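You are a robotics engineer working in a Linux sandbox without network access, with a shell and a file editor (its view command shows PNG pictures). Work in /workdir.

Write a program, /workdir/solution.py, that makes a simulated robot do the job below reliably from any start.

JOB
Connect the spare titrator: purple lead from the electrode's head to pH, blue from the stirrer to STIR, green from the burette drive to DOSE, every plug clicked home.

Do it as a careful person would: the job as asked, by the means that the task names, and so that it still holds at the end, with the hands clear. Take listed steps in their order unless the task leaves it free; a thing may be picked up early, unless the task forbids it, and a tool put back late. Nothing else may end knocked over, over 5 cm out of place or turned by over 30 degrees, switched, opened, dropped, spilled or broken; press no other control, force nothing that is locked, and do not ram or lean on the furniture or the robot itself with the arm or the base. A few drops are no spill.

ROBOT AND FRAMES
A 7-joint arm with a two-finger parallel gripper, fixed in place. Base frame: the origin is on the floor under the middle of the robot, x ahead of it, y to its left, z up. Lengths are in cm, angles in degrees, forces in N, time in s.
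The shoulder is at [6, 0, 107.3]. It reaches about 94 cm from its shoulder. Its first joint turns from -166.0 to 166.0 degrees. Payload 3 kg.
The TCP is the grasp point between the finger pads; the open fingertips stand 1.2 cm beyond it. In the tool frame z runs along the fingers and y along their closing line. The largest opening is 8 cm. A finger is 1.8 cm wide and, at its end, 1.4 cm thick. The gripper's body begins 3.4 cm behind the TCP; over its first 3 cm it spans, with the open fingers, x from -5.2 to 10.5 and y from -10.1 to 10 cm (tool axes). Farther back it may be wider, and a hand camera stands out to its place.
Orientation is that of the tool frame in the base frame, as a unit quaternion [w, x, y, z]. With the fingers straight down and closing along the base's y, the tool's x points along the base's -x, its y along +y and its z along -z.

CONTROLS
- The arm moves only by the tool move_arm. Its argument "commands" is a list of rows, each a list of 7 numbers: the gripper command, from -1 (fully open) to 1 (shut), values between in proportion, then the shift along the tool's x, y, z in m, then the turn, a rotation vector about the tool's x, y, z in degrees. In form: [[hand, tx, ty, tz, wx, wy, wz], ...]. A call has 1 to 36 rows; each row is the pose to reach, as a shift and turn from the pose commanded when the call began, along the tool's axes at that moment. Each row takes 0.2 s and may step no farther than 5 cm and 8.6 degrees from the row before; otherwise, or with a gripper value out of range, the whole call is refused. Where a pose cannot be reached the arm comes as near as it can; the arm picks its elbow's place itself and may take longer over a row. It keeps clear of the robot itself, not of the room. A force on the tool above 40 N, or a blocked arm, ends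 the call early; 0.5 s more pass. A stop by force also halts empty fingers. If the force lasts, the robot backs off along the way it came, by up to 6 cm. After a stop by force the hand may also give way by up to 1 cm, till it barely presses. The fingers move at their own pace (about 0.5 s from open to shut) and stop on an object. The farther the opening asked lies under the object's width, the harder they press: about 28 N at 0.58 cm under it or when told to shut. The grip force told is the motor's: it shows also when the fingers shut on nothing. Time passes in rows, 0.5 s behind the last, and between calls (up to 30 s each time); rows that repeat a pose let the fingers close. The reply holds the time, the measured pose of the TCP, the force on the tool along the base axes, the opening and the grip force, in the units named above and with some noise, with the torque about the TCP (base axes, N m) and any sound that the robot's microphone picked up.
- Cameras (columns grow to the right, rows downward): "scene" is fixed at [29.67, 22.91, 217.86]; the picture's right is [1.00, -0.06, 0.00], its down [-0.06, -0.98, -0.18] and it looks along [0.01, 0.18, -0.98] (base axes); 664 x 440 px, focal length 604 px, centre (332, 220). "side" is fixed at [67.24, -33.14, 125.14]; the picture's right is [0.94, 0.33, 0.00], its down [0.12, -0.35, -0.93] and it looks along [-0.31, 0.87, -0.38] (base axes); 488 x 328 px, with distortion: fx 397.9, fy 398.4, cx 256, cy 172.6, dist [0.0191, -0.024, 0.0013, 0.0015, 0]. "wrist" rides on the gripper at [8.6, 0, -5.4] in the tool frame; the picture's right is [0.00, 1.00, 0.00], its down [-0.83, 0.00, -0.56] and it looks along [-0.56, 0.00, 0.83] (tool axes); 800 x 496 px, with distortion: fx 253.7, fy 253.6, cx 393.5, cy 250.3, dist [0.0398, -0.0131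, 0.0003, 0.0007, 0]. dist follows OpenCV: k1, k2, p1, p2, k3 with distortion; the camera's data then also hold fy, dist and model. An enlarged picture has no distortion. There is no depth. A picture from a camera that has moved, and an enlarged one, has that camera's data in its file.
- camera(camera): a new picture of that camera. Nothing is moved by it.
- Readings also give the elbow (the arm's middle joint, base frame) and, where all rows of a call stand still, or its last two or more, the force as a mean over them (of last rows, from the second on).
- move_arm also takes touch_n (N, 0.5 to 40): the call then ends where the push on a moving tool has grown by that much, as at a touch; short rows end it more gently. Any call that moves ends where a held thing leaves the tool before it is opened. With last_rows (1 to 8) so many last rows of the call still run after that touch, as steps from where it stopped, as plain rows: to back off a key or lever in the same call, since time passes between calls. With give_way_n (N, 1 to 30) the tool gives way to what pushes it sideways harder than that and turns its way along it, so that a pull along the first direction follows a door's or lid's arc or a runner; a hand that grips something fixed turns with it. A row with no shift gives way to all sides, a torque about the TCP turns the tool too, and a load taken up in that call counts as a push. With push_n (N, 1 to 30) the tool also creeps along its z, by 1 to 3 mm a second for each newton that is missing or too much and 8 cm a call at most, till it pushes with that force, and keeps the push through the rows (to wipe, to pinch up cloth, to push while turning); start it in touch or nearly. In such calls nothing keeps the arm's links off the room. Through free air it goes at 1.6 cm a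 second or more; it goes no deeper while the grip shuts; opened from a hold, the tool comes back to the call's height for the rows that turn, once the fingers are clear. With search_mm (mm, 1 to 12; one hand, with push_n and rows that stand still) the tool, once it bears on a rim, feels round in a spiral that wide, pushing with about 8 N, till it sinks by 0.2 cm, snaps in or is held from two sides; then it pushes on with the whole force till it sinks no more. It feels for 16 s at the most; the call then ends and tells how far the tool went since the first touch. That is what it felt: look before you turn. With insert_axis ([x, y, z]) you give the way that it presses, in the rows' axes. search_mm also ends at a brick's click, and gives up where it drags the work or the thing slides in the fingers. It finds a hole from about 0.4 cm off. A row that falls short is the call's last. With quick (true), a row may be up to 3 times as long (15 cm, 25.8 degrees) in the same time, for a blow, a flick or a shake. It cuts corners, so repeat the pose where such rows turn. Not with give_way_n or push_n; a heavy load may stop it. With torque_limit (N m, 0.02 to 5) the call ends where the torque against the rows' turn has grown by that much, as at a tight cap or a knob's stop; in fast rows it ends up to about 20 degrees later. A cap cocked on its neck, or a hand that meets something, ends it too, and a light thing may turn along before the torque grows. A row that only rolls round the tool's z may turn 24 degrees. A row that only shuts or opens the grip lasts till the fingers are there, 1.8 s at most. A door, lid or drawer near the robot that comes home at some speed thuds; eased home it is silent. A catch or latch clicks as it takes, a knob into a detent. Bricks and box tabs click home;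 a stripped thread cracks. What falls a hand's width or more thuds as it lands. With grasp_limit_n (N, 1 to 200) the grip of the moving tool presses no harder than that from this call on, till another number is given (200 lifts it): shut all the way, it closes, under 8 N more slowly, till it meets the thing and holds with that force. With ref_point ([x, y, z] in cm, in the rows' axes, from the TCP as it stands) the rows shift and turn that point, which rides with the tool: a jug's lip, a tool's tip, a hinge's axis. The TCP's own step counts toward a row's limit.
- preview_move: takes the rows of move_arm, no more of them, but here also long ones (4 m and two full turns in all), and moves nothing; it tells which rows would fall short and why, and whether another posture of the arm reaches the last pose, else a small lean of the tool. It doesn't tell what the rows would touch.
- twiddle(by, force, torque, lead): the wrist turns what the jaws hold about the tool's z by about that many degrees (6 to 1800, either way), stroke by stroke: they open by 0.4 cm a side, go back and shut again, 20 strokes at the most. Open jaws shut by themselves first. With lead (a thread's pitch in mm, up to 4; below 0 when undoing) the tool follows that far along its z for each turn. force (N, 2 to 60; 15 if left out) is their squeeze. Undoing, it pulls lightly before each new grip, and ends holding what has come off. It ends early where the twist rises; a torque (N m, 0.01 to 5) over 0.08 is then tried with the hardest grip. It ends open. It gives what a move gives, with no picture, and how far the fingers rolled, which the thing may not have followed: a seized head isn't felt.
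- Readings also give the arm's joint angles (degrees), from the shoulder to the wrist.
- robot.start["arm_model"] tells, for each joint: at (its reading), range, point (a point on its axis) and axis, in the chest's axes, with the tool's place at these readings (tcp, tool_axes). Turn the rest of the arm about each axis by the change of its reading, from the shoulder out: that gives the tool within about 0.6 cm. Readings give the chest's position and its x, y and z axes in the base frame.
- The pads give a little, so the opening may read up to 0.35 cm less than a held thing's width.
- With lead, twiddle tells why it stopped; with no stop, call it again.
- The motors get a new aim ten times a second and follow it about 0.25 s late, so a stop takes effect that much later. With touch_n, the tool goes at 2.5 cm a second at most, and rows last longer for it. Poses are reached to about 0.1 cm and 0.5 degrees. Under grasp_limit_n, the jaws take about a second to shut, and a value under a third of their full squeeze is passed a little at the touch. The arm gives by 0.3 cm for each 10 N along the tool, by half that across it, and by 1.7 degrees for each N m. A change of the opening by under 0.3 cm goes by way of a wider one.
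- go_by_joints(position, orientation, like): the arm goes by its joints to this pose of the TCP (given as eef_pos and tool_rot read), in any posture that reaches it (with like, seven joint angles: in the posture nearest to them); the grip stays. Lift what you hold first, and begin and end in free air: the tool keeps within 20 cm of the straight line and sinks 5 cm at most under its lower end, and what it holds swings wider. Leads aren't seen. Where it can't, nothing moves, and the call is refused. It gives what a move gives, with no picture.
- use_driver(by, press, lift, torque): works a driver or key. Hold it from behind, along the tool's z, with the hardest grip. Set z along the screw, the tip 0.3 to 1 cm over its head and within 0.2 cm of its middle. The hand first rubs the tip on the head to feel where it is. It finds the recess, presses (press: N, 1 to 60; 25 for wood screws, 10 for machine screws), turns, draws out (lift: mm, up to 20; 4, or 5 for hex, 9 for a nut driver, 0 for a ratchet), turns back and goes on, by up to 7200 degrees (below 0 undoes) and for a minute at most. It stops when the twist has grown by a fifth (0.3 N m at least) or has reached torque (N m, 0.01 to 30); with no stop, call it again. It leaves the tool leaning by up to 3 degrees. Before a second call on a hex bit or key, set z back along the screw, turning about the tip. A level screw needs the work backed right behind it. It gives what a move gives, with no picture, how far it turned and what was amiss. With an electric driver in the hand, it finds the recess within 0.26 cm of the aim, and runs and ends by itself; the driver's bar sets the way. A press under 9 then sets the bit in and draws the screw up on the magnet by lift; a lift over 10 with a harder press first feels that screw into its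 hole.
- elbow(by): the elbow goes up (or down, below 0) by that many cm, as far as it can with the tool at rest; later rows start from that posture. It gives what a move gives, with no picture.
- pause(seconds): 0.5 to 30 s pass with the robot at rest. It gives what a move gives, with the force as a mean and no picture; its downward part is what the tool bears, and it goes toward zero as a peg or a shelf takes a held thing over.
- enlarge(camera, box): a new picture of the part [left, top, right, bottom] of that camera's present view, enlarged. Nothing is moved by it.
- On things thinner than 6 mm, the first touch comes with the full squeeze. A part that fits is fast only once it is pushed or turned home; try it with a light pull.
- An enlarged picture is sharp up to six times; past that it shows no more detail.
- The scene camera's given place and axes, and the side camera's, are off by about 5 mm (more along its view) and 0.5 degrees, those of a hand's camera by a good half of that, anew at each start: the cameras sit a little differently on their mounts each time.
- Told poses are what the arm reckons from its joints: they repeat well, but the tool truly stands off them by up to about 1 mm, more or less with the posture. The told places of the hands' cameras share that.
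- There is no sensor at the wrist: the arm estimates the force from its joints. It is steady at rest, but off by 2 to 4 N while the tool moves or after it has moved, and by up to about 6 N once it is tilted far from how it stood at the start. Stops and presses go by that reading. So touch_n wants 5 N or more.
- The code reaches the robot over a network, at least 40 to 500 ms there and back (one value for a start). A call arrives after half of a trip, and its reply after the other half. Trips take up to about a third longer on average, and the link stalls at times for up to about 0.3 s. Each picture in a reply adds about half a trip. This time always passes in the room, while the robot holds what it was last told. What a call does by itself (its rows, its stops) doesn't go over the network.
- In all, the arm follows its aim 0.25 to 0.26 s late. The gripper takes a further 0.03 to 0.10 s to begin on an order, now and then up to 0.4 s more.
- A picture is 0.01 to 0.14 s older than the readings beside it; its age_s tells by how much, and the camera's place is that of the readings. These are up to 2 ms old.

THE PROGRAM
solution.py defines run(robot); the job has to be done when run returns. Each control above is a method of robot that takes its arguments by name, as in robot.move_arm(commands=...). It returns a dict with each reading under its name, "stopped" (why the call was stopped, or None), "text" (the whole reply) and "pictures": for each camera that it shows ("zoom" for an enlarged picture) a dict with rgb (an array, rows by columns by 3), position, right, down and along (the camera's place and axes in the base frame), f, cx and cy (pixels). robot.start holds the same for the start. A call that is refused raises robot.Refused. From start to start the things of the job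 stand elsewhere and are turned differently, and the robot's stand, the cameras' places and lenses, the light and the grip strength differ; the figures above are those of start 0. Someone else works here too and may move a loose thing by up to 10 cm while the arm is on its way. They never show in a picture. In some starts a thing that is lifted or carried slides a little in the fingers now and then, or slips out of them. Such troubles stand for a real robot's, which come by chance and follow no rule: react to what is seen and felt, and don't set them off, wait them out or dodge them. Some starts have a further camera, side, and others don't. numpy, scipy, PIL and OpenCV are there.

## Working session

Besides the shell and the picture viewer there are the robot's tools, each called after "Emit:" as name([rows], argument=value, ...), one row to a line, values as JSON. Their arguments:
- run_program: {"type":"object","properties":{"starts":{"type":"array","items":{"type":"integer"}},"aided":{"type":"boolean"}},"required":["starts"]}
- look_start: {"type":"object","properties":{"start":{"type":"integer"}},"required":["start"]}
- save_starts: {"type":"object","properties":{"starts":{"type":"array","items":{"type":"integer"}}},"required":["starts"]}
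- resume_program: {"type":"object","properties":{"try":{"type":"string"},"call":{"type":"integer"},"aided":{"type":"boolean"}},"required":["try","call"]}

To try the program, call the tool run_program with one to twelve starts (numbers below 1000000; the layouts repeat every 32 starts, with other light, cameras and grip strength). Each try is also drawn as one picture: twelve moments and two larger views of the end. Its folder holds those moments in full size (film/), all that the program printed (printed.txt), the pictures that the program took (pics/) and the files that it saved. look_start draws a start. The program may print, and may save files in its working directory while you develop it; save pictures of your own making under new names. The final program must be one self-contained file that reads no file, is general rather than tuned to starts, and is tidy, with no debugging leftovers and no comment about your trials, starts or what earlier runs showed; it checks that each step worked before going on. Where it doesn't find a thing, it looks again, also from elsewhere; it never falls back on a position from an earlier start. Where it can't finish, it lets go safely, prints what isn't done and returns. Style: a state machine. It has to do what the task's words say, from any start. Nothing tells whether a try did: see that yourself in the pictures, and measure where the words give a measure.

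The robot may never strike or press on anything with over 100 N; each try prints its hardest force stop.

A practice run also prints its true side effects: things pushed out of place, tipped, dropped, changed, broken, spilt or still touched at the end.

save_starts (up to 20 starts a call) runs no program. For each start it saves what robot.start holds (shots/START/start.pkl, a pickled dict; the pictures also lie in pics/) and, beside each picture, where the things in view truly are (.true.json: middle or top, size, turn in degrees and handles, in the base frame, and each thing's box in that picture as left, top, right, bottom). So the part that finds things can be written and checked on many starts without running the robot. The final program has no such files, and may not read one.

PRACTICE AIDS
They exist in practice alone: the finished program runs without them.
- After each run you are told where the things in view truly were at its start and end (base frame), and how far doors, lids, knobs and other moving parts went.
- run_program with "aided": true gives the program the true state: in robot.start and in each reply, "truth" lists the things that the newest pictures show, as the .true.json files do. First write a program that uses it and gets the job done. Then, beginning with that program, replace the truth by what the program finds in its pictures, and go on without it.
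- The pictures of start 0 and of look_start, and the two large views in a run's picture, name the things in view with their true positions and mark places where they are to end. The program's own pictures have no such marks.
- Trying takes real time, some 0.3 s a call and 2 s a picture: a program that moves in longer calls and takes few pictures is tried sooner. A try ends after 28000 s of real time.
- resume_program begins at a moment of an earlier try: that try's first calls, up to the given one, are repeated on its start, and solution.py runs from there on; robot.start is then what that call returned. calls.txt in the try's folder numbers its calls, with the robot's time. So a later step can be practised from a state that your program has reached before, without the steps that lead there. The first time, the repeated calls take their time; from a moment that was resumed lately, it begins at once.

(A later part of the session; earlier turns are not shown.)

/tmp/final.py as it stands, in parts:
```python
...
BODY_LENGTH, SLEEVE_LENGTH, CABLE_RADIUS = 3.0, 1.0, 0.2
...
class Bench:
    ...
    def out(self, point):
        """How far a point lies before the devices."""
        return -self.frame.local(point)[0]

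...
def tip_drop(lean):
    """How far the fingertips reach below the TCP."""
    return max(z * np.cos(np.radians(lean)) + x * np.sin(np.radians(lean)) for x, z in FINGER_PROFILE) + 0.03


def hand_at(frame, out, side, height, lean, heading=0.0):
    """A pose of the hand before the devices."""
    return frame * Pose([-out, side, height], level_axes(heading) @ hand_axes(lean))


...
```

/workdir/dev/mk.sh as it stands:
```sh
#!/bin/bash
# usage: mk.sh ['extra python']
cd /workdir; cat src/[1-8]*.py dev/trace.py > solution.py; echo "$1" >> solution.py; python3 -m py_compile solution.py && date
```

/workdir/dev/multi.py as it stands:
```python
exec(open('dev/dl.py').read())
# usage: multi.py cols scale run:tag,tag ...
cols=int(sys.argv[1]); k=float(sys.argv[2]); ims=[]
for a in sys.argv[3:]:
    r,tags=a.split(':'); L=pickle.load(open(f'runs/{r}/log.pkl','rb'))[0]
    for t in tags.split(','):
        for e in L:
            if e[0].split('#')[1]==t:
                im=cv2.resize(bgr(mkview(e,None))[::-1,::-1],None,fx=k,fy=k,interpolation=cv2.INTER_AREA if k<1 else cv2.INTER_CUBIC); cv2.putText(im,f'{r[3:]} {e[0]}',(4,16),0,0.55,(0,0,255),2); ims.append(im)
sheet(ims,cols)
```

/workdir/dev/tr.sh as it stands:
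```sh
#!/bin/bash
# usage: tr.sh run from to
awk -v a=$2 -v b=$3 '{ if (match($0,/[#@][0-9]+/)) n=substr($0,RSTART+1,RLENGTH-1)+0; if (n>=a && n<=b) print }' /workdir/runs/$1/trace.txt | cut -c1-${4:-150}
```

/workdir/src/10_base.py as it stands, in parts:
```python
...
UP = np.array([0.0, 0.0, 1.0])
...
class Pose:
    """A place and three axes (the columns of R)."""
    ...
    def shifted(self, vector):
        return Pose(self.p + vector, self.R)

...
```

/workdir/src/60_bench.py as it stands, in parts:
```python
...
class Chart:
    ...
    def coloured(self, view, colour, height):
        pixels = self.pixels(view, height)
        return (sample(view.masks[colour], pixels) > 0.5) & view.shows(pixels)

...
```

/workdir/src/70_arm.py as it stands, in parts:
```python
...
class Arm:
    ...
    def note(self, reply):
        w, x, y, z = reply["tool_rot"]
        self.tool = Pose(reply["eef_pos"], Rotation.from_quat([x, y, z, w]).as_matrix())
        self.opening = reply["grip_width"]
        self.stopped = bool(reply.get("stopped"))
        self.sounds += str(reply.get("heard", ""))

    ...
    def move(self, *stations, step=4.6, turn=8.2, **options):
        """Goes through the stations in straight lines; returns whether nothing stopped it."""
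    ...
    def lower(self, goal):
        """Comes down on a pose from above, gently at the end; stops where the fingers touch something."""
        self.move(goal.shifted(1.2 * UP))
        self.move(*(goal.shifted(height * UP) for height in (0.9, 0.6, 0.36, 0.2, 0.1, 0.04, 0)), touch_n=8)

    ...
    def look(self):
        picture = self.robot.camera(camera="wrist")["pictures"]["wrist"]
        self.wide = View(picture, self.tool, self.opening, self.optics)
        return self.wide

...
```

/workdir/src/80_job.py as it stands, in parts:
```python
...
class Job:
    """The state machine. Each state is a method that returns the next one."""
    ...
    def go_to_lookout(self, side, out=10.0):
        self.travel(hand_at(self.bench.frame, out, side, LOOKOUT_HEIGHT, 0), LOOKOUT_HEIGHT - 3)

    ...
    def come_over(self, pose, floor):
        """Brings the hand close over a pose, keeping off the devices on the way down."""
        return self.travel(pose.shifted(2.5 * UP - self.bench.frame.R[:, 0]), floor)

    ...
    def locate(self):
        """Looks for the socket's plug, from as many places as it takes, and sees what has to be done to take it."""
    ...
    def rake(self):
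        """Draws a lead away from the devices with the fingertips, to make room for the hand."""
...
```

```bash
cd /workdir && dev/tr.sh 040_start104 72 128 200; python3 dev/multi.py 3 0.6 040_start104:74,82,90,98,106,114
```

```text
choose @72 the electrode's head 
locate @72 the stirrer 
   #73 t105 move 2 u14.08 v9.94 z26.99 h0 F [1, 0, -2] w 2.79 [49, -15, 15, 145, 5, 50, 15]   
     plan_rake plug u34.71 v0.68 z0.64 h85 -> op 7.6 u19.36 v2.66 z1.50 h15 => u19.36 v14.66 z1.50 h15
rake @74 the stirrer blue u34.71 v0.68 z0.64 h85
   #75 t110 move 10 u19.32 v3.68 z3.93 h15 F [0, 1, -2] w 7.55 [12, 41, 46, 133, -133, 25, 112]   
   #76 t111 move 1 u19.28 v2.71 z2.71 h15 F [0, 0, -1] w 7.55 [10, 45, 47, 131, -133, 28, 109]   
   #77 t113 move 7 u19.44 v2.67 z1.83 h15 F [0, 0, 5] w 7.55 [3, 54, 54, 132, -133, 36, 101]   
   #78 t114 move 31 u19.48 v2.69 z1.84 h15 F [-2, 1, 3] w 7.55 [3, 54, 54, 132, -134, 36, 102]  stopped in row 3: the force on the tool changed by as much a 
   #79 t115 move 2 u19.29 v2.64 z1.92 h15 F [0, 1, -2] w 7.55 [2, 54, 54, 132, -134, 35, 101]   
   #80 t116 move 2 u19.29 v2.69 z6.94 h15 F [0, -1, -2] w 7.55 [-1, 46, 59, 135, -126, 32, 98]   
locate @80 the stirrer 
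   #81 t119 move 10 u14.03 v9.94 z27.02 h-0 F [2, 1, -1] w 7.55 [-45, 39, 113, 142, -41, 63, 50]   
     plan_rake plug u34.66 v0.65 z0.64 h85 -> op 7.6 u6.75 v3.89 z1.50 h-15 => u6.75 v15.89 z1.50 h-15
rake @82 the stirrer blue u34.66 v0.65 z0.64 h85
   #83 t124 move 10 u6.76 v5.02 z4.00 h-15 F [0, 0, -1] w 7.55 [-33, 79, 70, 148, -136, 71, 97]   
   #84 t125 move 1 u6.76 v3.91 z2.67 h-15 F [0, 1, -2] w 7.55 [-31, 80, 68, 145, -138, 70, 97]   
   #85 t127 move 7 u6.66 v3.84 z1.54 h-15 F [1, 0, -1] w 7.57 [-31, 80, 66, 144, -140, 69, 97]   
   #86 t128 move 31 u6.81 v4.09 z1.55 h-15 F [0, 0, -1] w 7.57 [-31, 80, 66, 145, -140, 69, 98]  stopped in row 4: the force on the tool changed by as much a 
   #87 t129 move 2 u6.67 v3.79 z1.87 h-15 F [0, 1, -2] w 7.55 [-31, 80, 67, 145, -139, 69, 98]   
   #88 t130 move 2 u6.76 v3.84 z6.93 h-15 F [0, 0, -1] w 7.55 [-34, 77, 74, 148, -132, 70, 95]   
locate @88 the stirrer 
   #89 t133 move 10 u6.73 v9.92 z27.04 h0 F [1, 0, -1] w 7.55 [-39, 78, 110, 141, -67, 93, 59]   
     plan_rake plug u34.69 v0.63 z0.65 h84 -> op 3.0 u11.93 v2.79 z1.50 h-15 => u11.93 v13.79 z1.50 h-15
rake @90 the stirrer blue u34.69 v0.63 z0.65 h84
   #91 t137 move 10 u11.86 v3.76 z3.97 h-15 F [1, 0, -1] w 2.99 [-21, 76, 70, 144, -132, 72, 104]   
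   #92 t138 move 1 u11.93 v2.72 z2.71 h-15 F [0, 0, -1] w 2.99 [-20, 77, 69, 141, -134, 70, 104]   
   #93 t140 move 7 u11.90 v2.83 z1.87 h-15 F [0, 0, 1] w 3.01 [-19, 77, 68, 141, -134, 70, 104]  stopped in row 7: the force on the tool changed by as much a 
   #94 t141 move 29 u11.97 v3.30 z1.83 h-15 F [0, 0, 1] w 2.99 [-19, 76, 67, 142, -135, 71, 105]  stopped in row 4: the force on the tool changed by as much a 
   #95 t142 move 2 u11.85 v2.72 z1.94 h-15 F [0, 0, -2] w 2.99 [-19, 76, 68, 141, -135, 70, 104]   
   #96 t143 move 2 u11.87 v2.77 z6.95 h-15 F [0, 0, -2] w 2.99 [-23, 74, 75, 144, -128, 72, 102]   
locate @96 the stirrer 
   #97 t146 move 10 u11.96 v9.99 z27.08 h-0 F [1, 1, -2] w 2.99 [-32, 76, 109, 139, -67, 91, 65]   
     plan_rake plug u34.60 v0.53 z0.65 h84 -> op 7.6 u16.61 v3.32 z1.51 h0 => u16.61 v15.32 z1.51 h0
rake @98 the stirrer blue u34.60 v0.53 z0.65 h84
   #99 t149 move 8 u16.52 v4.49 z3.91 h-0 F [0, 0, -1] w 7.57 [-19, 79, 71, 141, -127, 66, 88]   
   #100 t150 move 1 u16.57 v3.20 z2.70 h-0 F [0, -1, -1] w 7.57 [-17, 80, 70, 138, -128, 65, 88]   
   #101 t152 move 7 u16.66 v3.39 z1.55 h-0 F [1, -1, -2] w 7.57 [-16, 80, 68, 138, -129, 64, 88]   
   #102 t154 move 31 u16.55 v4.57 z1.53 h0 F [-1, -1, -2] w 7.55 [-17, 80, 68, 140, -130, 65, 90]  stopped in row 6: the force on the tool changed by as much a 
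   #103 t155 move 3 u16.61 v3.22 z1.99 h0 F [-1, -1, -2] w 7.57 [-16, 80, 68, 138, -129, 64, 88]   
   #104 t156 move 2 u16.66 v3.17 z7.01 h0 F [0, -1, -2] w 7.57 [-19, 77, 75, 141, -122, 66, 86]   
locate @104 the stirrer 
   #105 t158 move 8 u13.99 v10.05 z26.99 h0 F [2, 1, -1] w 7.57 [-29, 74, 108, 139, -66, 90, 67]   
     plan_rake plug u34.44 v0.50 z0.64 h79 -> op 7.6 u15.31 v3.28 z1.51 h-15 => u15.31 v11.28 z1.51 h-15
rake @106 the stirrer blue u34.44 v0.50 z0.64 h79
   #107 t162 move 8 u15.23 v4.36 z3.96 h-15 F [0, 0, -2] w 7.57 [-15, 72, 71, 140, -122, 69, 105]   
   #108 t162 move 1 u15.37 v3.24 z2.69 h-15 F [0, 0, -1] w 7.57 [-13, 74, 69, 138, -123, 68, 104]   
   #109 t164 move 7 u15.30 v3.30 z1.60 h-15 F [0, 0, -2] w 7.57 [-13, 74, 68, 137, -125, 68, 105]   
   #110 t167 move 21 u15.29 v4.96 z1.53 h-15 F [1, 0, -2] w 7.57 [-13, 73, 68, 140, -125, 68, 107]  stopped in row 7: the force on the tool changed by as much a 
   #111 t168 move 3 u15.37 v3.31 z1.94 h-15 F [0, 0, -2] w 7.57 [-12, 74, 68, 137, -124, 68, 105]   
   #112 t169 move 2 u15.28 v3.27 z6.96 h-15 F [1, -1, -2] w 7.57 [-16, 71, 75, 140, -117, 69, 103]   
locate @112 the stirrer 
   #113 t171 move 8 u13.98 v9.98 z27.02 h0 F [1, 0, -2] w 7.57 [-30, 73, 108, 139, -65, 89, 66]   
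     plan_rake plug u34.05 v0.48 z0.65 h69 -> op 0.0 u25.58 v2.49 z1.50 h0 => u25.58 v7.49 z1.50 h0
rake @114 the stirrer blue u34.05 v0.48 z0.65 h69
   #115 t175 move 10 u25.49 v3.54 z3.88 h-1 F [1, -1, -1] w 0.0 [1, 72, 69, 134, -127, 66, 103]   
   #116 t176 move 1 u25.63 v2.50 z2.69 h-0 F [0, -1, -2] w 0.0 [2, 73, 67, 131, -129, 64, 102]   
   #117 t178 move 7 u25.49 v2.43 z1.60 h-0 F [0, 0, -2] w 0.0 [2, 74, 66, 131, -130, 64, 103]   
   #118 t180 move 6 u25.56 v7.45 z1.53 h-0 F [4, -1, -1] w 0.0 [1, 73, 66, 138, -133, 68, 108]   
   #119 t181 move 2 u25.57 v7.48 z6.43 h0 F [1, -1, -2] w 0.0 [-2, 69, 73, 141, -126, 68, 106]   
locate @119 the stirrer 
   #120 t184 move 10 u14.03 v9.99 z26.92 h0 F [0, 0, -2] w 0.0 [-29, 74, 108, 138, -66, 89, 66]   
measure @121 the stirrer blue u34.67 v5.47 z0.64 h74
   #122 t187 move 7 u33.14 v5.87 z19.66 h26 F [2, 2, -1] w 4.53 [6, 72, 91, 121, -78, 79, 55]   
     fit_lying_plug u34.57 v5.50 z0.65 h74 dip 0.0 seen 0.94
grasp @123 the stirrer 
   #124 t189 move 4 u32.93 v6.91 z3.93 h26 F [1, 2, -1] w 4.53 [8, 79, 73, 124, -100, 65, 64]   
     fit_lying_plug u34.54 v5.54 z0.78 h74 dip 0.3 seen 0.94
   #126 t190 move 1 u32.92 v6.07 z2.79 h25 F [1, 1, -1] w 4.53 [9, 80, 72, 122, -100, 64, 63]   
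   #127 t192 move 7 u32.87 v5.97 z1.65 h26 F [2, 0, -2] w 4.53 [10, 80, 70, 122, -102, 63, 64]   
   #128 t194 move 2 u32.86 v5.97 z1.60 h26 F [2, 0, -2] w 1.32 [10, 80, 70, 122, -102, 63, 64]   
lay_down @128 the stirrer 
     plan_spot blue u34.54 v5.54 z0.78 h74 -> u34.54 v11.54 z0.65 h74
```

View /workdir/view/a.png

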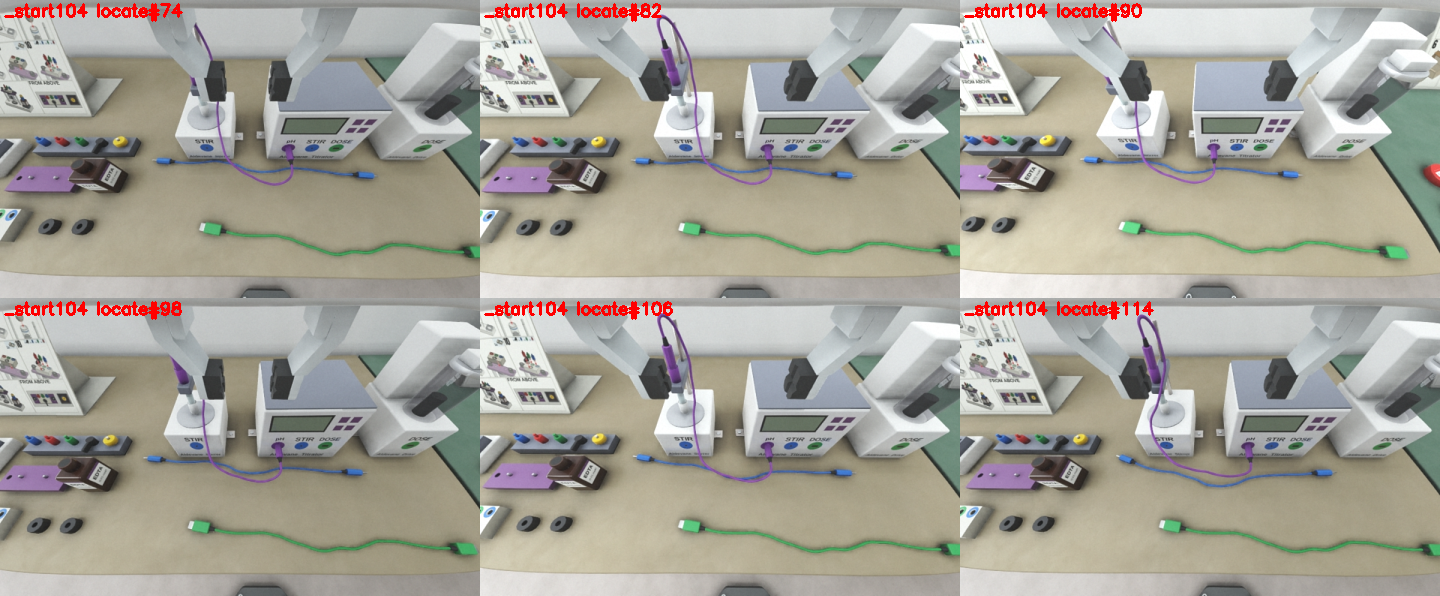

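```bash
cd /workdir && python3 - <<'E'
import re,glob
for f in sorted(glob.glob('runs/03[5-9]*/trace.txt')+glob.glob('runs/04*/trace.txt')):
    L=open(f).read().split('\n')
    for i,l in enumerate(L):
        if l.startswith('rake @') or l.startswith('tow @'):
            blk=[]
            for m in L[i+1:]:
                if not m.startswith(' '): break
                blk.append(m)
            for j,m in enumerate(blk):
                g=re.match(r'\s+#(\d+) t\d+ move (\d+) u(\S+) v(\S+) z(\S+) h\S+ F (\[.*?\])',m)
                if g and j>=3 and int(g[2])>=14 or (g and j>=3 and 'stopped' in m):
                    p=re.match(r'\s+#(\d+) t\d+ move (\d+) u(\S+) v(\S+) z(\S+) h\S+ F (\[.*?\])',blk[j-1])
                    print(f.split('/')[1],l[:9],'#',g[1],'rows',g[2],'went %.1f'%(float(g[4])-float(p[4])),'z',p[5],g[5],p[6],g[6],m[m.find('stopped'):][:50] if 'stopped' in m else '')
E
```

```text
035_start85 rake @90  # 95 rows 2 went 0.9 z 1.60 1.84 [18, -10, 4] [1, 0, 0] stopped in row 2: the held thing left the tool; th
036_start85 rake @90  # 94 rows 29 went 8.4 z 1.62 1.51 [0, 0, 6] [3, -3, 3] stopped in row 25: the force on the tool changed b
036_start85 rake @90  # 95 rows 2 went -0.3 z 1.51 1.54 [3, -3, 3] [1, -2, 2] stopped in row 2: the force on the tool passed its
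036_start85 rake @98  # 102 rows 29 went 4.7 z 1.70 1.62 [-1, 1, 4] [3, 1, 5] stopped in row 16: the force on the tool changed b
036_start85 rake @98  # 103 rows 2 went -1.1 z 1.62 1.57 [3, 1, 5] [0, 0, 2] stopped in row 2: the force on the tool passed its
037_start85 rake @106 # 110 rows 26 went 0.1 z 1.81 1.83 [-2, 0, 2] [0, 0, 2] stopped in row 3: the force on the tool changed by
037_start85 rake @120 # 124 rows 29 went 4.4 z 1.51 1.67 [-1, 1, 1] [-1, 1, 0] stopped in row 14: the force on the tool passed it
037_start85 rake @128 # 132 rows 21 went 0.6 z 1.61 1.50 [-2, 1, 2] [-4, 2, 3] stopped in row 4: the force on the tool changed by
037_start85 rake @136 # 140 rows 21 went 2.9 z 1.55 1.51 [-1, -2, 3] [-2, -1, 1] stopped in row 10: the force on the tool changed b
037_start85 rake @144 # 148 rows 34 went 13.1 z 1.53 1.58 [-2, 1, 1] [-1, 1, 0] 
040_start104 rake @74  # 78 rows 31 went 0.0 z 1.83 1.84 [0, 0, 5] [-2, 1, 3] stopped in row 3: the force on the tool changed by
040_start104 rake @82  # 86 rows 31 went 0.2 z 1.54 1.55 [1, 0, -1] [0, 0, -1] stopped in row 4: the force on the tool changed by
040_start104 rake @90  # 94 rows 29 went 0.5 z 1.87 1.83 [0, 0, 1] [0, 0, 1] stopped in row 4: the force on the tool changed by
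040_start104 rake @98  # 102 rows 31 went 1.2 z 1.55 1.53 [1, -1, -2] [-1, -1, -2] stopped in row 6: the force on the tool changed by
040_start104 rake @106 # 110 rows 21 went 1.7 z 1.60 1.53 [0, 0, -2] [1, 0, -2] stopped in row 7: the force on the tool changed by
040_start107 rake @81  # 85 rows 9 went 4.7 z 1.58 1.81 [1, 0, 0] [-3, -1, 0] stopped in row 8: the force on the tool passed its
```

```bash
cd /workdir && cat > dev/x_drag.py <<'E'
RESUME=('040_start104',98)
def _exp(self):
    arm,b=self.arm,self.bench
    arm.asked_opening=0.0
    for u,h in ((-8,0),(-14,-15)):
      for gap in (0.8,0.3,0.22,0.14,0.14):
        start=hand_at(b.frame,8,u,gap+tip_drop(27),27,h); end=start.shifted(-6*b.frame.R[:,0])
        self.come_over(start,0); arm.lower(start); z0=arm.tool.p[2]-start.p[2]
        r=[None]; note=arm.note
        def keep(x): r[0]=x; note(x)
        arm.note=keep
        arm.move(start,end,step=0.4,touch_n=10); del arm.note
        print('u',u,'gap',gap,'z0 %.2f'%z0,'went %.1f'%(b.out(arm.tool.p)-8),'z %.2f'%(arm.tool.p[2]-start.p[2]),r[0]['ft_force'],(r[0]['stopped'] or '')[:300])
        arm.move(arm.tool.shifted(3*UP))
    return None
Job.rake=_exp
Job.rake.__name__='rake'
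E
dev/mk.sh "$(cat dev/x_drag.py)"
```

```text
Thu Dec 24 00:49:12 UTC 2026
```

Emit:
resume_program(try="040_start104", call=98)

```text
start 104: the program ran to its end; ended at 227 s after 50 calls; force stops 0; side effects: none; picture: runs/041_start104/film.png
truly, at the start (base frame, cm): green lead middle [32.1, 23.1, 74.3]; green plug middle [17.3, 39.9, 74.6], turned 41.0 degrees; green plug middle [46.6, 5.9, 74.6], turned -139.0 degrees; blue lead middle [32.7, 42.2, 74.3]; blue plug middle [17.8, 59.3, 74.7], turned 41.0 degrees; blue plug middle [47.4, 24.9, 74.7], turned -139.0 degrees; purple lead middle [34.5, 29.3, 74.3]; purple plug middle [18.1, 47.4, 74.7], turned 41.0 degrees; purple plug middle [50.5, 10.8, 74.7], turned -139.0 degrees
truly, at the end (base frame, cm): green lead middle [31.5, 22.6, 74.3]; green plug middle [17.2, 39.9, 74.6], turned 36.0 degrees; green plug middle [46.6, 5.9, 74.6], turned -139.0 degrees; blue lead middle [32.4, 41.9, 74.3]; blue plug middle [17.9, 59.3, 74.7], turned 39.0 degrees; blue plug middle [47.4, 24.9, 74.7], turned -138.0 degrees; purple lead middle [29.9, 47.9, 85.6]; purple plug middle [29.9, 56.1, 94.5], turned -95.0 degrees; purple plug middle [37.3, 38.7, 79.0], turned -45.0 degrees; tin middle [69.9, 2.0, 74.8], turned -30.0 degrees; green case middle [63.9, -4.0, 74.8], turned -51.0 degrees; white flask middle [58.5, -10.5, 74.9], turned -37.0 degrees; mailer left inner wall middle [74.2, -12.9, 74.1], turned to 0.0 degrees (shut 90.0, open 0.0)
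truly, parts that move: mailer left inner wall turns from 90 (shut) to 0 (open) degrees: 0 at the start, 0 to 0 on the way, 0 at the end; mailer left wall top turns from 90 (shut) to 0 (open) degrees: 0 at the start, 0 to 0 on the way, 0 at the end; mailer left outer wall turns from 90 (shut) to 0 (open) degrees: 0 at the start, 0 to 0 on the way, 0 at the end; mailer left front ear turns from 90 (shut) to 0 (open) degrees: -0 at the start, -0 to -0 on the way, -0 at the end; mailer left back ear turns from 90 (shut) to 0 (open) degrees: 0 at the start, 0 to 0 on the way, 0 at the end
u -8 gap 0.8 z0 -0.04 went 6.1 z -0.00 [0.5, -0.5, -2.3] 
u -8 gap 0.3 z0 0.06 went 6.0 z -0.06 [0.3, 0.2, -2.5] 
u -8 gap 0.22 z0 0.08 went 6.0 z -0.02 [1.1, 0.4, -1.8] 
u -8 gap 0.14 z0 0.06 went 0.6 z 0.01 [0.3, 0.0, -1.7] stopped in row 4: the force on the tool changed by as much as was asked; the commanded pose now lies on the row's line, as far along as the tool got
u -8 gap 0.14 z0 0.01 went 6.0 z 0.04 [1.0, 1.1, -1.9] 
u -14 gap 0.8 z0 -0.06 went 6.0 z -0.00 [1.0, 1.6, -3.0] 
u -14 gap 0.3 z0 0.01 went 6.0 z -0.03 [0.3, 0.8, -1.3] 
u -14 gap 0.22 z0 0.04 went 6.0 z 0.04 [0.8, 0.8, -1.8] 
u -14 gap 0.14 z0 0.03 went 6.0 z 0.01 [1.2, 0.9, -0.9] 
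u -14 gap 0.14 z0 0.09 went 0.5 z 0.02 [0.9, 0.5, -2.5] stopped in row 4: the force on the tool changed by as much as was asked; the commanded pose now lies on the row's line, as far along as the tool got
rakb@98(#117 touch;#147 touch) cpu 0 MB 200 plugged [1, 1, 0, 0, 0, 0]
```

```bash
cd /workdir && grep -n "CABLE_RADIUS =\|CABLE_RADIUS,.*=" src/*.py | head -3; cat src/60_bench.py; cat > dev/x_drag.py <<'E'
RESUME=('040_start106',15)
def _exp(self):
    arm,b=self.arm,self.bench
    def where(u):
        self.go_to_lookout(u); v=arm.look(); m=b.chart.coloured(v,'purple',CABLE_RADIUS)&(abs(b.chart.y-u)<0.5)&(-b.chart.x>1)&(-b.chart.x<20)
        return -b.chart.x[m].max()+0*0 if m.any() else None
    for u,gap,op in ((6,0.22,0),(-10,0.22,0),(-18,0.30,0),(-2,0.30,0),(12,0.22,0),(-14,0.22,0),(2,0.38,0),(-7,0.38,0)):
        arm.asked_opening=op
        v=where(u)
        if v is None: print('none'); continue
        start=hand_at(b.frame,v-0.9,u,gap+tip_drop(27),27,0); end=start.shifted(-3.5*b.frame.R[:,0])
        self.come_over(start,0); arm.lower(start); z0=arm.tool.p[2]-start.p[2]
        ok=arm.move(start,end,step=0.4,touch_n=10)
        went=b.out(arm.tool.p)-b.out(start.p); z=arm.tool.p[2]-start.p[2]
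        arm.move(arm.tool * Pose([-0.3, 0, -0.5]), arm.tool.shifted(5 * UP))
        print('u',u,'gap',gap,'z0 %.2f'%z0,'went %.1f'%went,'z %.2f'%z,ok,'cable %.1f -> %.1f'%(v,where(u)))
    return None
Job.locate=_exp
Job.locate.__name__='locate'
E
dev/mk.sh "$(cat dev/x_drag.py)"
```

```text
src/50_plugs.py:4:BODY_LENGTH, SLEEVE_LENGTH, CABLE_RADIUS = 3.0, 1.0, 0.2
src/60_bench.py:136:                       for colour in HUES for height in (CABLE_RADIUS, 1.0)], axis=0)
# ---------------------------------------------------------------- the bench
# The bench frame has its origin under the titrator's middle socket, x pointing into the devices and y to the left.

# Blocks that make up each device: from x, to x, half width, height.
DEVICE_BLOCKS = {"titrator": [(0, 14.5, 9.0, 15.5)],
                 "stirrer": [(0, 13, 5.5, 9.3), (4.2, 13.5, 1.3, 19.3), (10.5, 13.5, 1.0, 23.5)],
                 "drive": [(0, 14, 5.1, 10.3), (1.0, 6.2, 2.5, 21.5), (5.5, 14, 5.1, 22.5)]}
CLUTTER_HEIGHT = 10.0
TRACE_STEP = 0.5


class Socket:
    """A socket, and how far the hand must lean back to bring a plug home in it."""

    def __init__(self, name, colour, pose, lean):
        self.name, self.colour, self.pose, self.lean = name, colour, pose, lean
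        self.upright = pose.R[2, 0] < -0.5
        self.plugged, self.tries, self.pushes = False, 0, 0


class Loose:
    """A plug that lies on the bench."""

    def __init__(self, colour, pose):
        self.colour, self.pose = colour, pose

    @property
    def middle(self):
        return self.pose(BODY_MIDDLE)


class Chart:
    """A top view of the bench; rows run toward the devices, columns to the left."""
    CELL = 0.15
    CORNER, EXTENT = np.array([-30.0, -54.0]), np.array([45.0, 108.0])

    def __init__(self, frame):
        self.frame, self.shape = frame, tuple(np.round(self.EXTENT / self.CELL).astype(int))
        self.places = np.indices(self.shape).transpose(1, 2, 0) * self.CELL + self.CORNER
        self.x, self.y = self.places[..., 0], self.places[..., 1]

    def pixels(self, view, height):
        return view.project(self.frame(np.dstack([self.places, np.full(self.shape, height)])))

    def coloured(self, view, colour, height):
        pixels = self.pixels(view, height)
        return (sample(view.masks[colour], pixels) > 0.5) & view.shows(pixels)

    def cells(self, points):
        """The rows and columns under base frame points, kept within the chart."""
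        cells = np.round((self.frame.local(points)[..., :2] - self.CORNER) / self.CELL).astype(int)
        return tuple(np.moveaxis(np.clip(cells, 0, np.array(self.shape) - 1), -1, 0))

    def block(self, pose, back, front, half_width):
        """The cells under a rectangle that lies along a pose's x."""
        rows, columns = self.cells(pose([[back, -half_width, 0], [front, -half_width, 0],
                                         [front, half_width, 0], [back, half_width, 0]]))
        return cv2.fillConvexPoly(np.zeros(self.shape, np.uint8), np.column_stack([columns, rows]), 1) > 0

    def around(self, point, radius):
        """The cells within a radius of a base frame point."""
        return np.linalg.norm(self.places - self.frame.local(point)[:2], axis=2) < radius

    def disc(self, radius):
        size = 2 * int(round(radius / self.CELL)) + 1
        return cv2.getStructuringElement(cv2.MORPH_ELLIPSE, (size, size))

    def grown(self, cells, radius):
        return cv2.dilate(cells.astype(np.float32), self.disc(radius)).astype(cells.dtype)

    def thick(self, cells, radius):
        """Those parts of a mask that a disc of this radius fits into."""
        return cv2.morphologyEx(cells.astype(np.uint8), cv2.MORPH_OPEN, self.disc(radius)) > 0


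class Bench:
    """The devices with their sockets, and what else stands and lies before them."""

    def __init__(self, faces, head, views):
        titrator = faces["titrator"]
        self.frame = titrator.shifted(-SOCKET_HEIGHT * UP)
        self.chart = chart = Chart(self.frame)
        on_titrator = lambda colour: titrator * Pose([0, FACES["titrator"][colour], 0])
        self.sockets = [Socket("pH", "purple", on_titrator("purple"), 29.5),
                        Socket("the electrode's head", "purple", head, 25.0),
                        Socket("the stirrer", "blue", faces["stirrer"], 26.0),
                        Socket("STIR", "blue", on_titrator("blue"), 29.5),
                        Socket("the burette drive", "green", faces["drive"], 26.0),
                        Socket("DOSE", "green", on_titrator("green"), 29.5)]
        self.devices = np.max([chart.block(faces[name], *block[:3]) * np.float32(block[3])
                               for name, blocks in DEVICE_BLOCKS.items() for block in blocks], axis=0)
        bare, shown = zip(*(self.bare(view) for view in views))
        self.ever_bare, shown = np.any(bare, axis=0), np.any(shown, axis=0)
        rows = np.flatnonzero(self.ever_bare.sum(axis=1) > 0.5 * shown.sum(axis=1))
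        columns = np.flatnonzero(self.ever_bare.sum(axis=0) > 0.25 * shown.sum(axis=0))
        self.top = np.zeros(chart.shape, bool)
        self.top[rows[0] + 2:, columns[0] + 2:columns[-1] - 1] = True
        self.depth = -chart.x[rows[0], 0]
        self.inland = cv2.distanceTransform(self.top.astype(np.uint8), cv2.DIST_L2, 3) * chart.CELL + 0.2
        self.clutter = np.zeros(chart.shape, bool)
        for view in views:
            self.note_clutter(view)

    def side(self, pose):
        return self.frame.local(pose.p)[1]

    def out(self, point):
        """How far a point lies before the devices."""
        return -self.frame.local(point)[0]

    def heading(self, pose):
        """The heading of a plug, or of a hand with its camera behind, counted the way the wrist can turn."""
        x, y, _ = pose.R[:, 1] @ self.frame.R
        return wrap(np.degrees(np.arctan2(-x, y)) - 35) + 35

    def bare(self, view):
        """The cells that show the bare bench, and all that the view shows."""
        chart = self.chart
        pixels = chart.pixels(view, 0.0)
        shown, shade = view.shows(pixels), np.log(sample(view.rgb, pixels) + 8)
        light = shade.mean(axis=2)
        hue = shade - light[..., None]
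        strip = shown & (np.abs(chart.x + 9) < 7) & (np.abs(chart.y) < 28)
        alike = np.linalg.norm(hue - np.median(hue[strip], axis=0), axis=2) < 0.09
        return shown & alike & (np.abs(light - np.median(light[strip]) + 0.1) < 0.5), shown

    def leads(self, view, height):
        """The cells under anything that has a lead's colour, if it lies at this height."""
        return np.any([self.chart.coloured(view, colour, height) for colour in HUES], axis=0)

    def cables(self, view, plug):
        """The cells under cables, on the bench or a little over it, but for a plug and its own tail."""
        chart = self.chart
        own = chart.block(plug.pose, -7, 1.8, SHAPES[plug.colour].width / 2 + 0.6)
        return np.any([chart.coloured(view, colour, height) & ~(own & (colour == plug.colour))
                       for colour in HUES for height in (CABLE_RADIUS, 1.0)], axis=0)

    def note_clutter(self, view):
        """Notes what stands on the bench besides the leads, where the devices don't hide it."""
        chart = self.chart
        bare, shown = self.bare(view)
        self.ever_bare |= bare
        leads = chart.grown(self.leads(view, 0.0), 0.45)
        other = self.top & ~bare & ~leads & ((chart.x < -0.8) | ~self.ever_bare) & (self.devices == 0)
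        self.clutter = np.where(shown, chart.thick(other & shown, 0.9), self.clutter)

    def heights(self, margin, plugs=()):
        """How high things stand over each cell, with a margin round these loose plugs and more round the rest."""
        chart = self.chart
        fixed = [self.devices, self.clutter * np.float32(CLUTTER_HEIGHT)]
        fixed += [chart.block(socket.pose, -4, 0, 0.9) * np.float32(SOCKET_HEIGHT + 0.8)
                  for socket in self.sockets if socket.plugged and not socket.upright]
        loose = [np.zeros_like(self.devices)]
        loose += [chart.block(plug.pose, -3.7, 0.9, SHAPES[plug.colour].width / 2) * np.float32(1.3) for plug in plugs]
        return np.maximum(chart.grown(np.max(fixed, axis=0), margin + 0.3),
                          chart.grown(np.max(loose, axis=0), max(margin, 0)))

    def clears(self, heights, points):
        return bool(np.all(points[:, 2] - self.frame.p[2] > heights[self.chart.cells(points)]))

    def plug_patches(self, view, colour, covered):
        """Poses, up to their sense, for the patches of a colour that are as thick as a plug, or as a covered one."""
        chart, height = self.chart, SHAPES[colour].height / 2
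        cells = chart.coloured(view, colour, height) & (self.devices == 0)
        if covered:
            cells |= ~chart.thick(~cells, 0.45) & chart.grown(self.leads(view, height), 0.15)
        cells = chart.thick(cells, 0.3 if covered else 0.45)
        count, labels, stats, _ = cv2.connectedComponentsWithStats(cells.astype(np.uint8))
        seats = view.project([socket.pose(BODY_MIDDLE) for socket in self.sockets if socket.colour == colour])
        for label in range(1, count):
            if 1.3 < stats[label, cv2.CC_STAT_AREA] * chart.CELL ** 2 < 13:
                places = chart.places[labels == label]
                axis = np.linalg.eigh(np.cov(places.T))[1][:, 1]
                middle = self.frame * Pose([*places.mean(axis=0), height], level_axes(heading_of(axis)))
                if np.linalg.norm(seats - view.project(middle.p), axis=1).min() > 1.5 * view.scale(middle.p):
                    yield middle * Pose(-BODY_MIDDLE)

    def plugs_among(self, view, colour, guesses):
        """The plugs that lie on the bench at these guesses, the surest first."""
        found = []
        for guess in guesses:
            pose, seen = fit_lying_plug([view], colour, guess)
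            evidence, pose = max(((plug_evidence(view, colour, p), p) for p in (pose, turned_round(pose))),
                                 key=lambda sense: sense[0])
            on_bench = (self.top & self.ever_bare)[self.chart.around(pose(BODY_MIDDLE), 3.5)].mean() > 0.12
            in_sight = self.clears(self.devices, np.linspace(pose(BODY_MIDDLE), view.camera.p, 60))
            if seen > 0.3 and evidence > 1.1 and on_bench and in_sight:
                found.append((seen + evidence, pose))
        return [Loose(colour, pose) for _, pose in sorted(found, key=lambda plug: -plug[0])]

    def find_plugs(self, view, colour):
        """A lead's loose plugs. Where fewer lie open than it has empty sockets, they are sought under other leads."""
        plugs = self.plugs_among(view, colour, self.plug_patches(view, colour, False))[:2]
        missing = sum(not socket.plugged for socket in self.sockets if socket.colour == colour) - len(plugs)
        if missing > 0:
            guesses = [guess for guess in self.plug_patches(view, colour, True)
                       if all(np.linalg.norm(guess(BODY_MIDDLE) - plug.middle) > 3 for plug in plugs)]
            plugs += self.plugs_among(view, colour, guesses)[:missing]
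        return plugs

    def trace_lead(self, view, colour, plug, length):
        """Bench x and y along a lead from the pose of one of its plugs on, as if all of it lay on the bench."""
        own = cv2.GaussianBlur(self.chart.coloured(view, colour, CABLE_RADIUS).astype(np.float32), (0, 0), 1.3)
        body = plug([[-back, 0, CABLE_RADIUS - SHAPES[colour].height / 2] for back in np.arange(0, 4.6, TRACE_STEP)])
        path = list(self.frame.local(view.on_plane(view.project(body), self.frame.p + CABLE_RADIUS * UP))[:, :2])
        heading, lost = np.radians(heading_of(path[-1] - path[0])), 0
        bends = np.radians(np.arange(-24, 25, 3))[:, None]
        while len(path) * TRACE_STEP < length and lost < 5:
            angles = heading + bends * [1, 1.3, 1.5, 1.6]
            ahead = path[-1] + TRACE_STEP * np.cumsum(np.dstack([np.cos(angles), np.sin(angles)]), axis=1)
            support = sample(own, ((ahead - Chart.CORNER) / Chart.CELL)[..., ::-1])
            best = np.argmax(support.mean(axis=1) - 0.15 * np.abs(bends[:, 0]))
            heading, lost = angles[best, 0], 0 if support[best, 0] > 0.15 else lost + 1
            path.append(ahead[best, 0])
        return np.array(path[:len(path) - lost])


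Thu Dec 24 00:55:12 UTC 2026
```

Emit:
resume_program(try="040_start106", call=15)

```text
start 106: the program ran to its end; ended at 113 s after 72 calls; force stops 0; side effects: none; picture: runs/042_start106/film.png
truly, at the start (base frame, cm): green lead middle [49.7, 4.0, 74.3]; green plug middle [47.7, 26.3, 74.6], turned 5.0 degrees; green plug middle [51.3, -18.4, 74.6], turned -175.0 degrees; blue lead middle [55.4, 18.9, 74.3]; blue plug middle [55.0, 41.6, 74.7], turned 0.0 degrees; blue plug middle [55.3, -3.8, 74.7], turned -180.0 degrees; purple lead middle [59.1, 7.4, 74.3]; purple plug middle [58.1, 31.8, 74.7], turned 2.0 degrees; purple plug middle [59.5, -17.1, 74.7], turned -178.0 degrees; white flask middle [43.9, -33.8, 74.9], turned -82.0 degrees; green case middle [52.3, -33.0, 74.8], turned -96.0 degrees
truly, at the end (base frame, cm): green lead middle [48.8, 3.9, 74.3]; green plug middle [47.7, 26.4, 74.6], turned 2.0 degrees; green plug middle [51.3, -18.4, 74.6], turned -173.0 degrees; blue lead middle [50.8, 18.9, 74.3]; blue plug middle [55.0, 41.2, 74.7], turned -11.0 degrees; blue plug middle [50.1, -3.3, 74.7], turned -160.0 degrees; purple lead middle [51.6, 7.3, 74.3]; purple plug middle [55.6, 30.9, 74.7], turned -19.0 degrees; purple plug middle [56.5, -15.7, 74.7], turned -150.0 degrees
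truly, parts that move: mailer left inner wall turns from 90 (shut) to 0 (open) degrees: 0 at the start, 0 to 0 on the way, 0 at the end; mailer left wall top turns from 90 (shut) to 0 (open) degrees: 0 at the start, 0 to 0 on the way, 0 at the end
u 6 gap 0.22 z0 -0.03 went 3.5 z 0.05 True cable 6.2 -> 8.6
u -10 gap 0.22 z0 0.06 went 3.4 z 0.03 True cable 6.9 -> 9.4
u -18 gap 0.3 z0 -0.02 went 3.5 z -0.03 True cable 8.1 -> 9.6
u -2 gap 0.3 z0 0.02 went 3.5 z 0.03 True cable 9.8 -> 12.4
u 12 gap 0.22 z0 0.05 went 3.6 z 0.00 True cable 9.3 -> 11.4
u -14 gap 0.22 z0 0.06 went 3.5 z 0.01 True cable 9.6 -> 12.2
u 2 gap 0.38 z0 -0.01 went 3.5 z 0.03 True cable 12.2 -> 14.2
u -7 gap 0.38 z0 0.07 went 3.5 z 0.03 True cable 13.9 -> 16.4
| pH@15 loc cpu 2 MB 158 plugged [0, 0, 0, 0, 0, 0]
```

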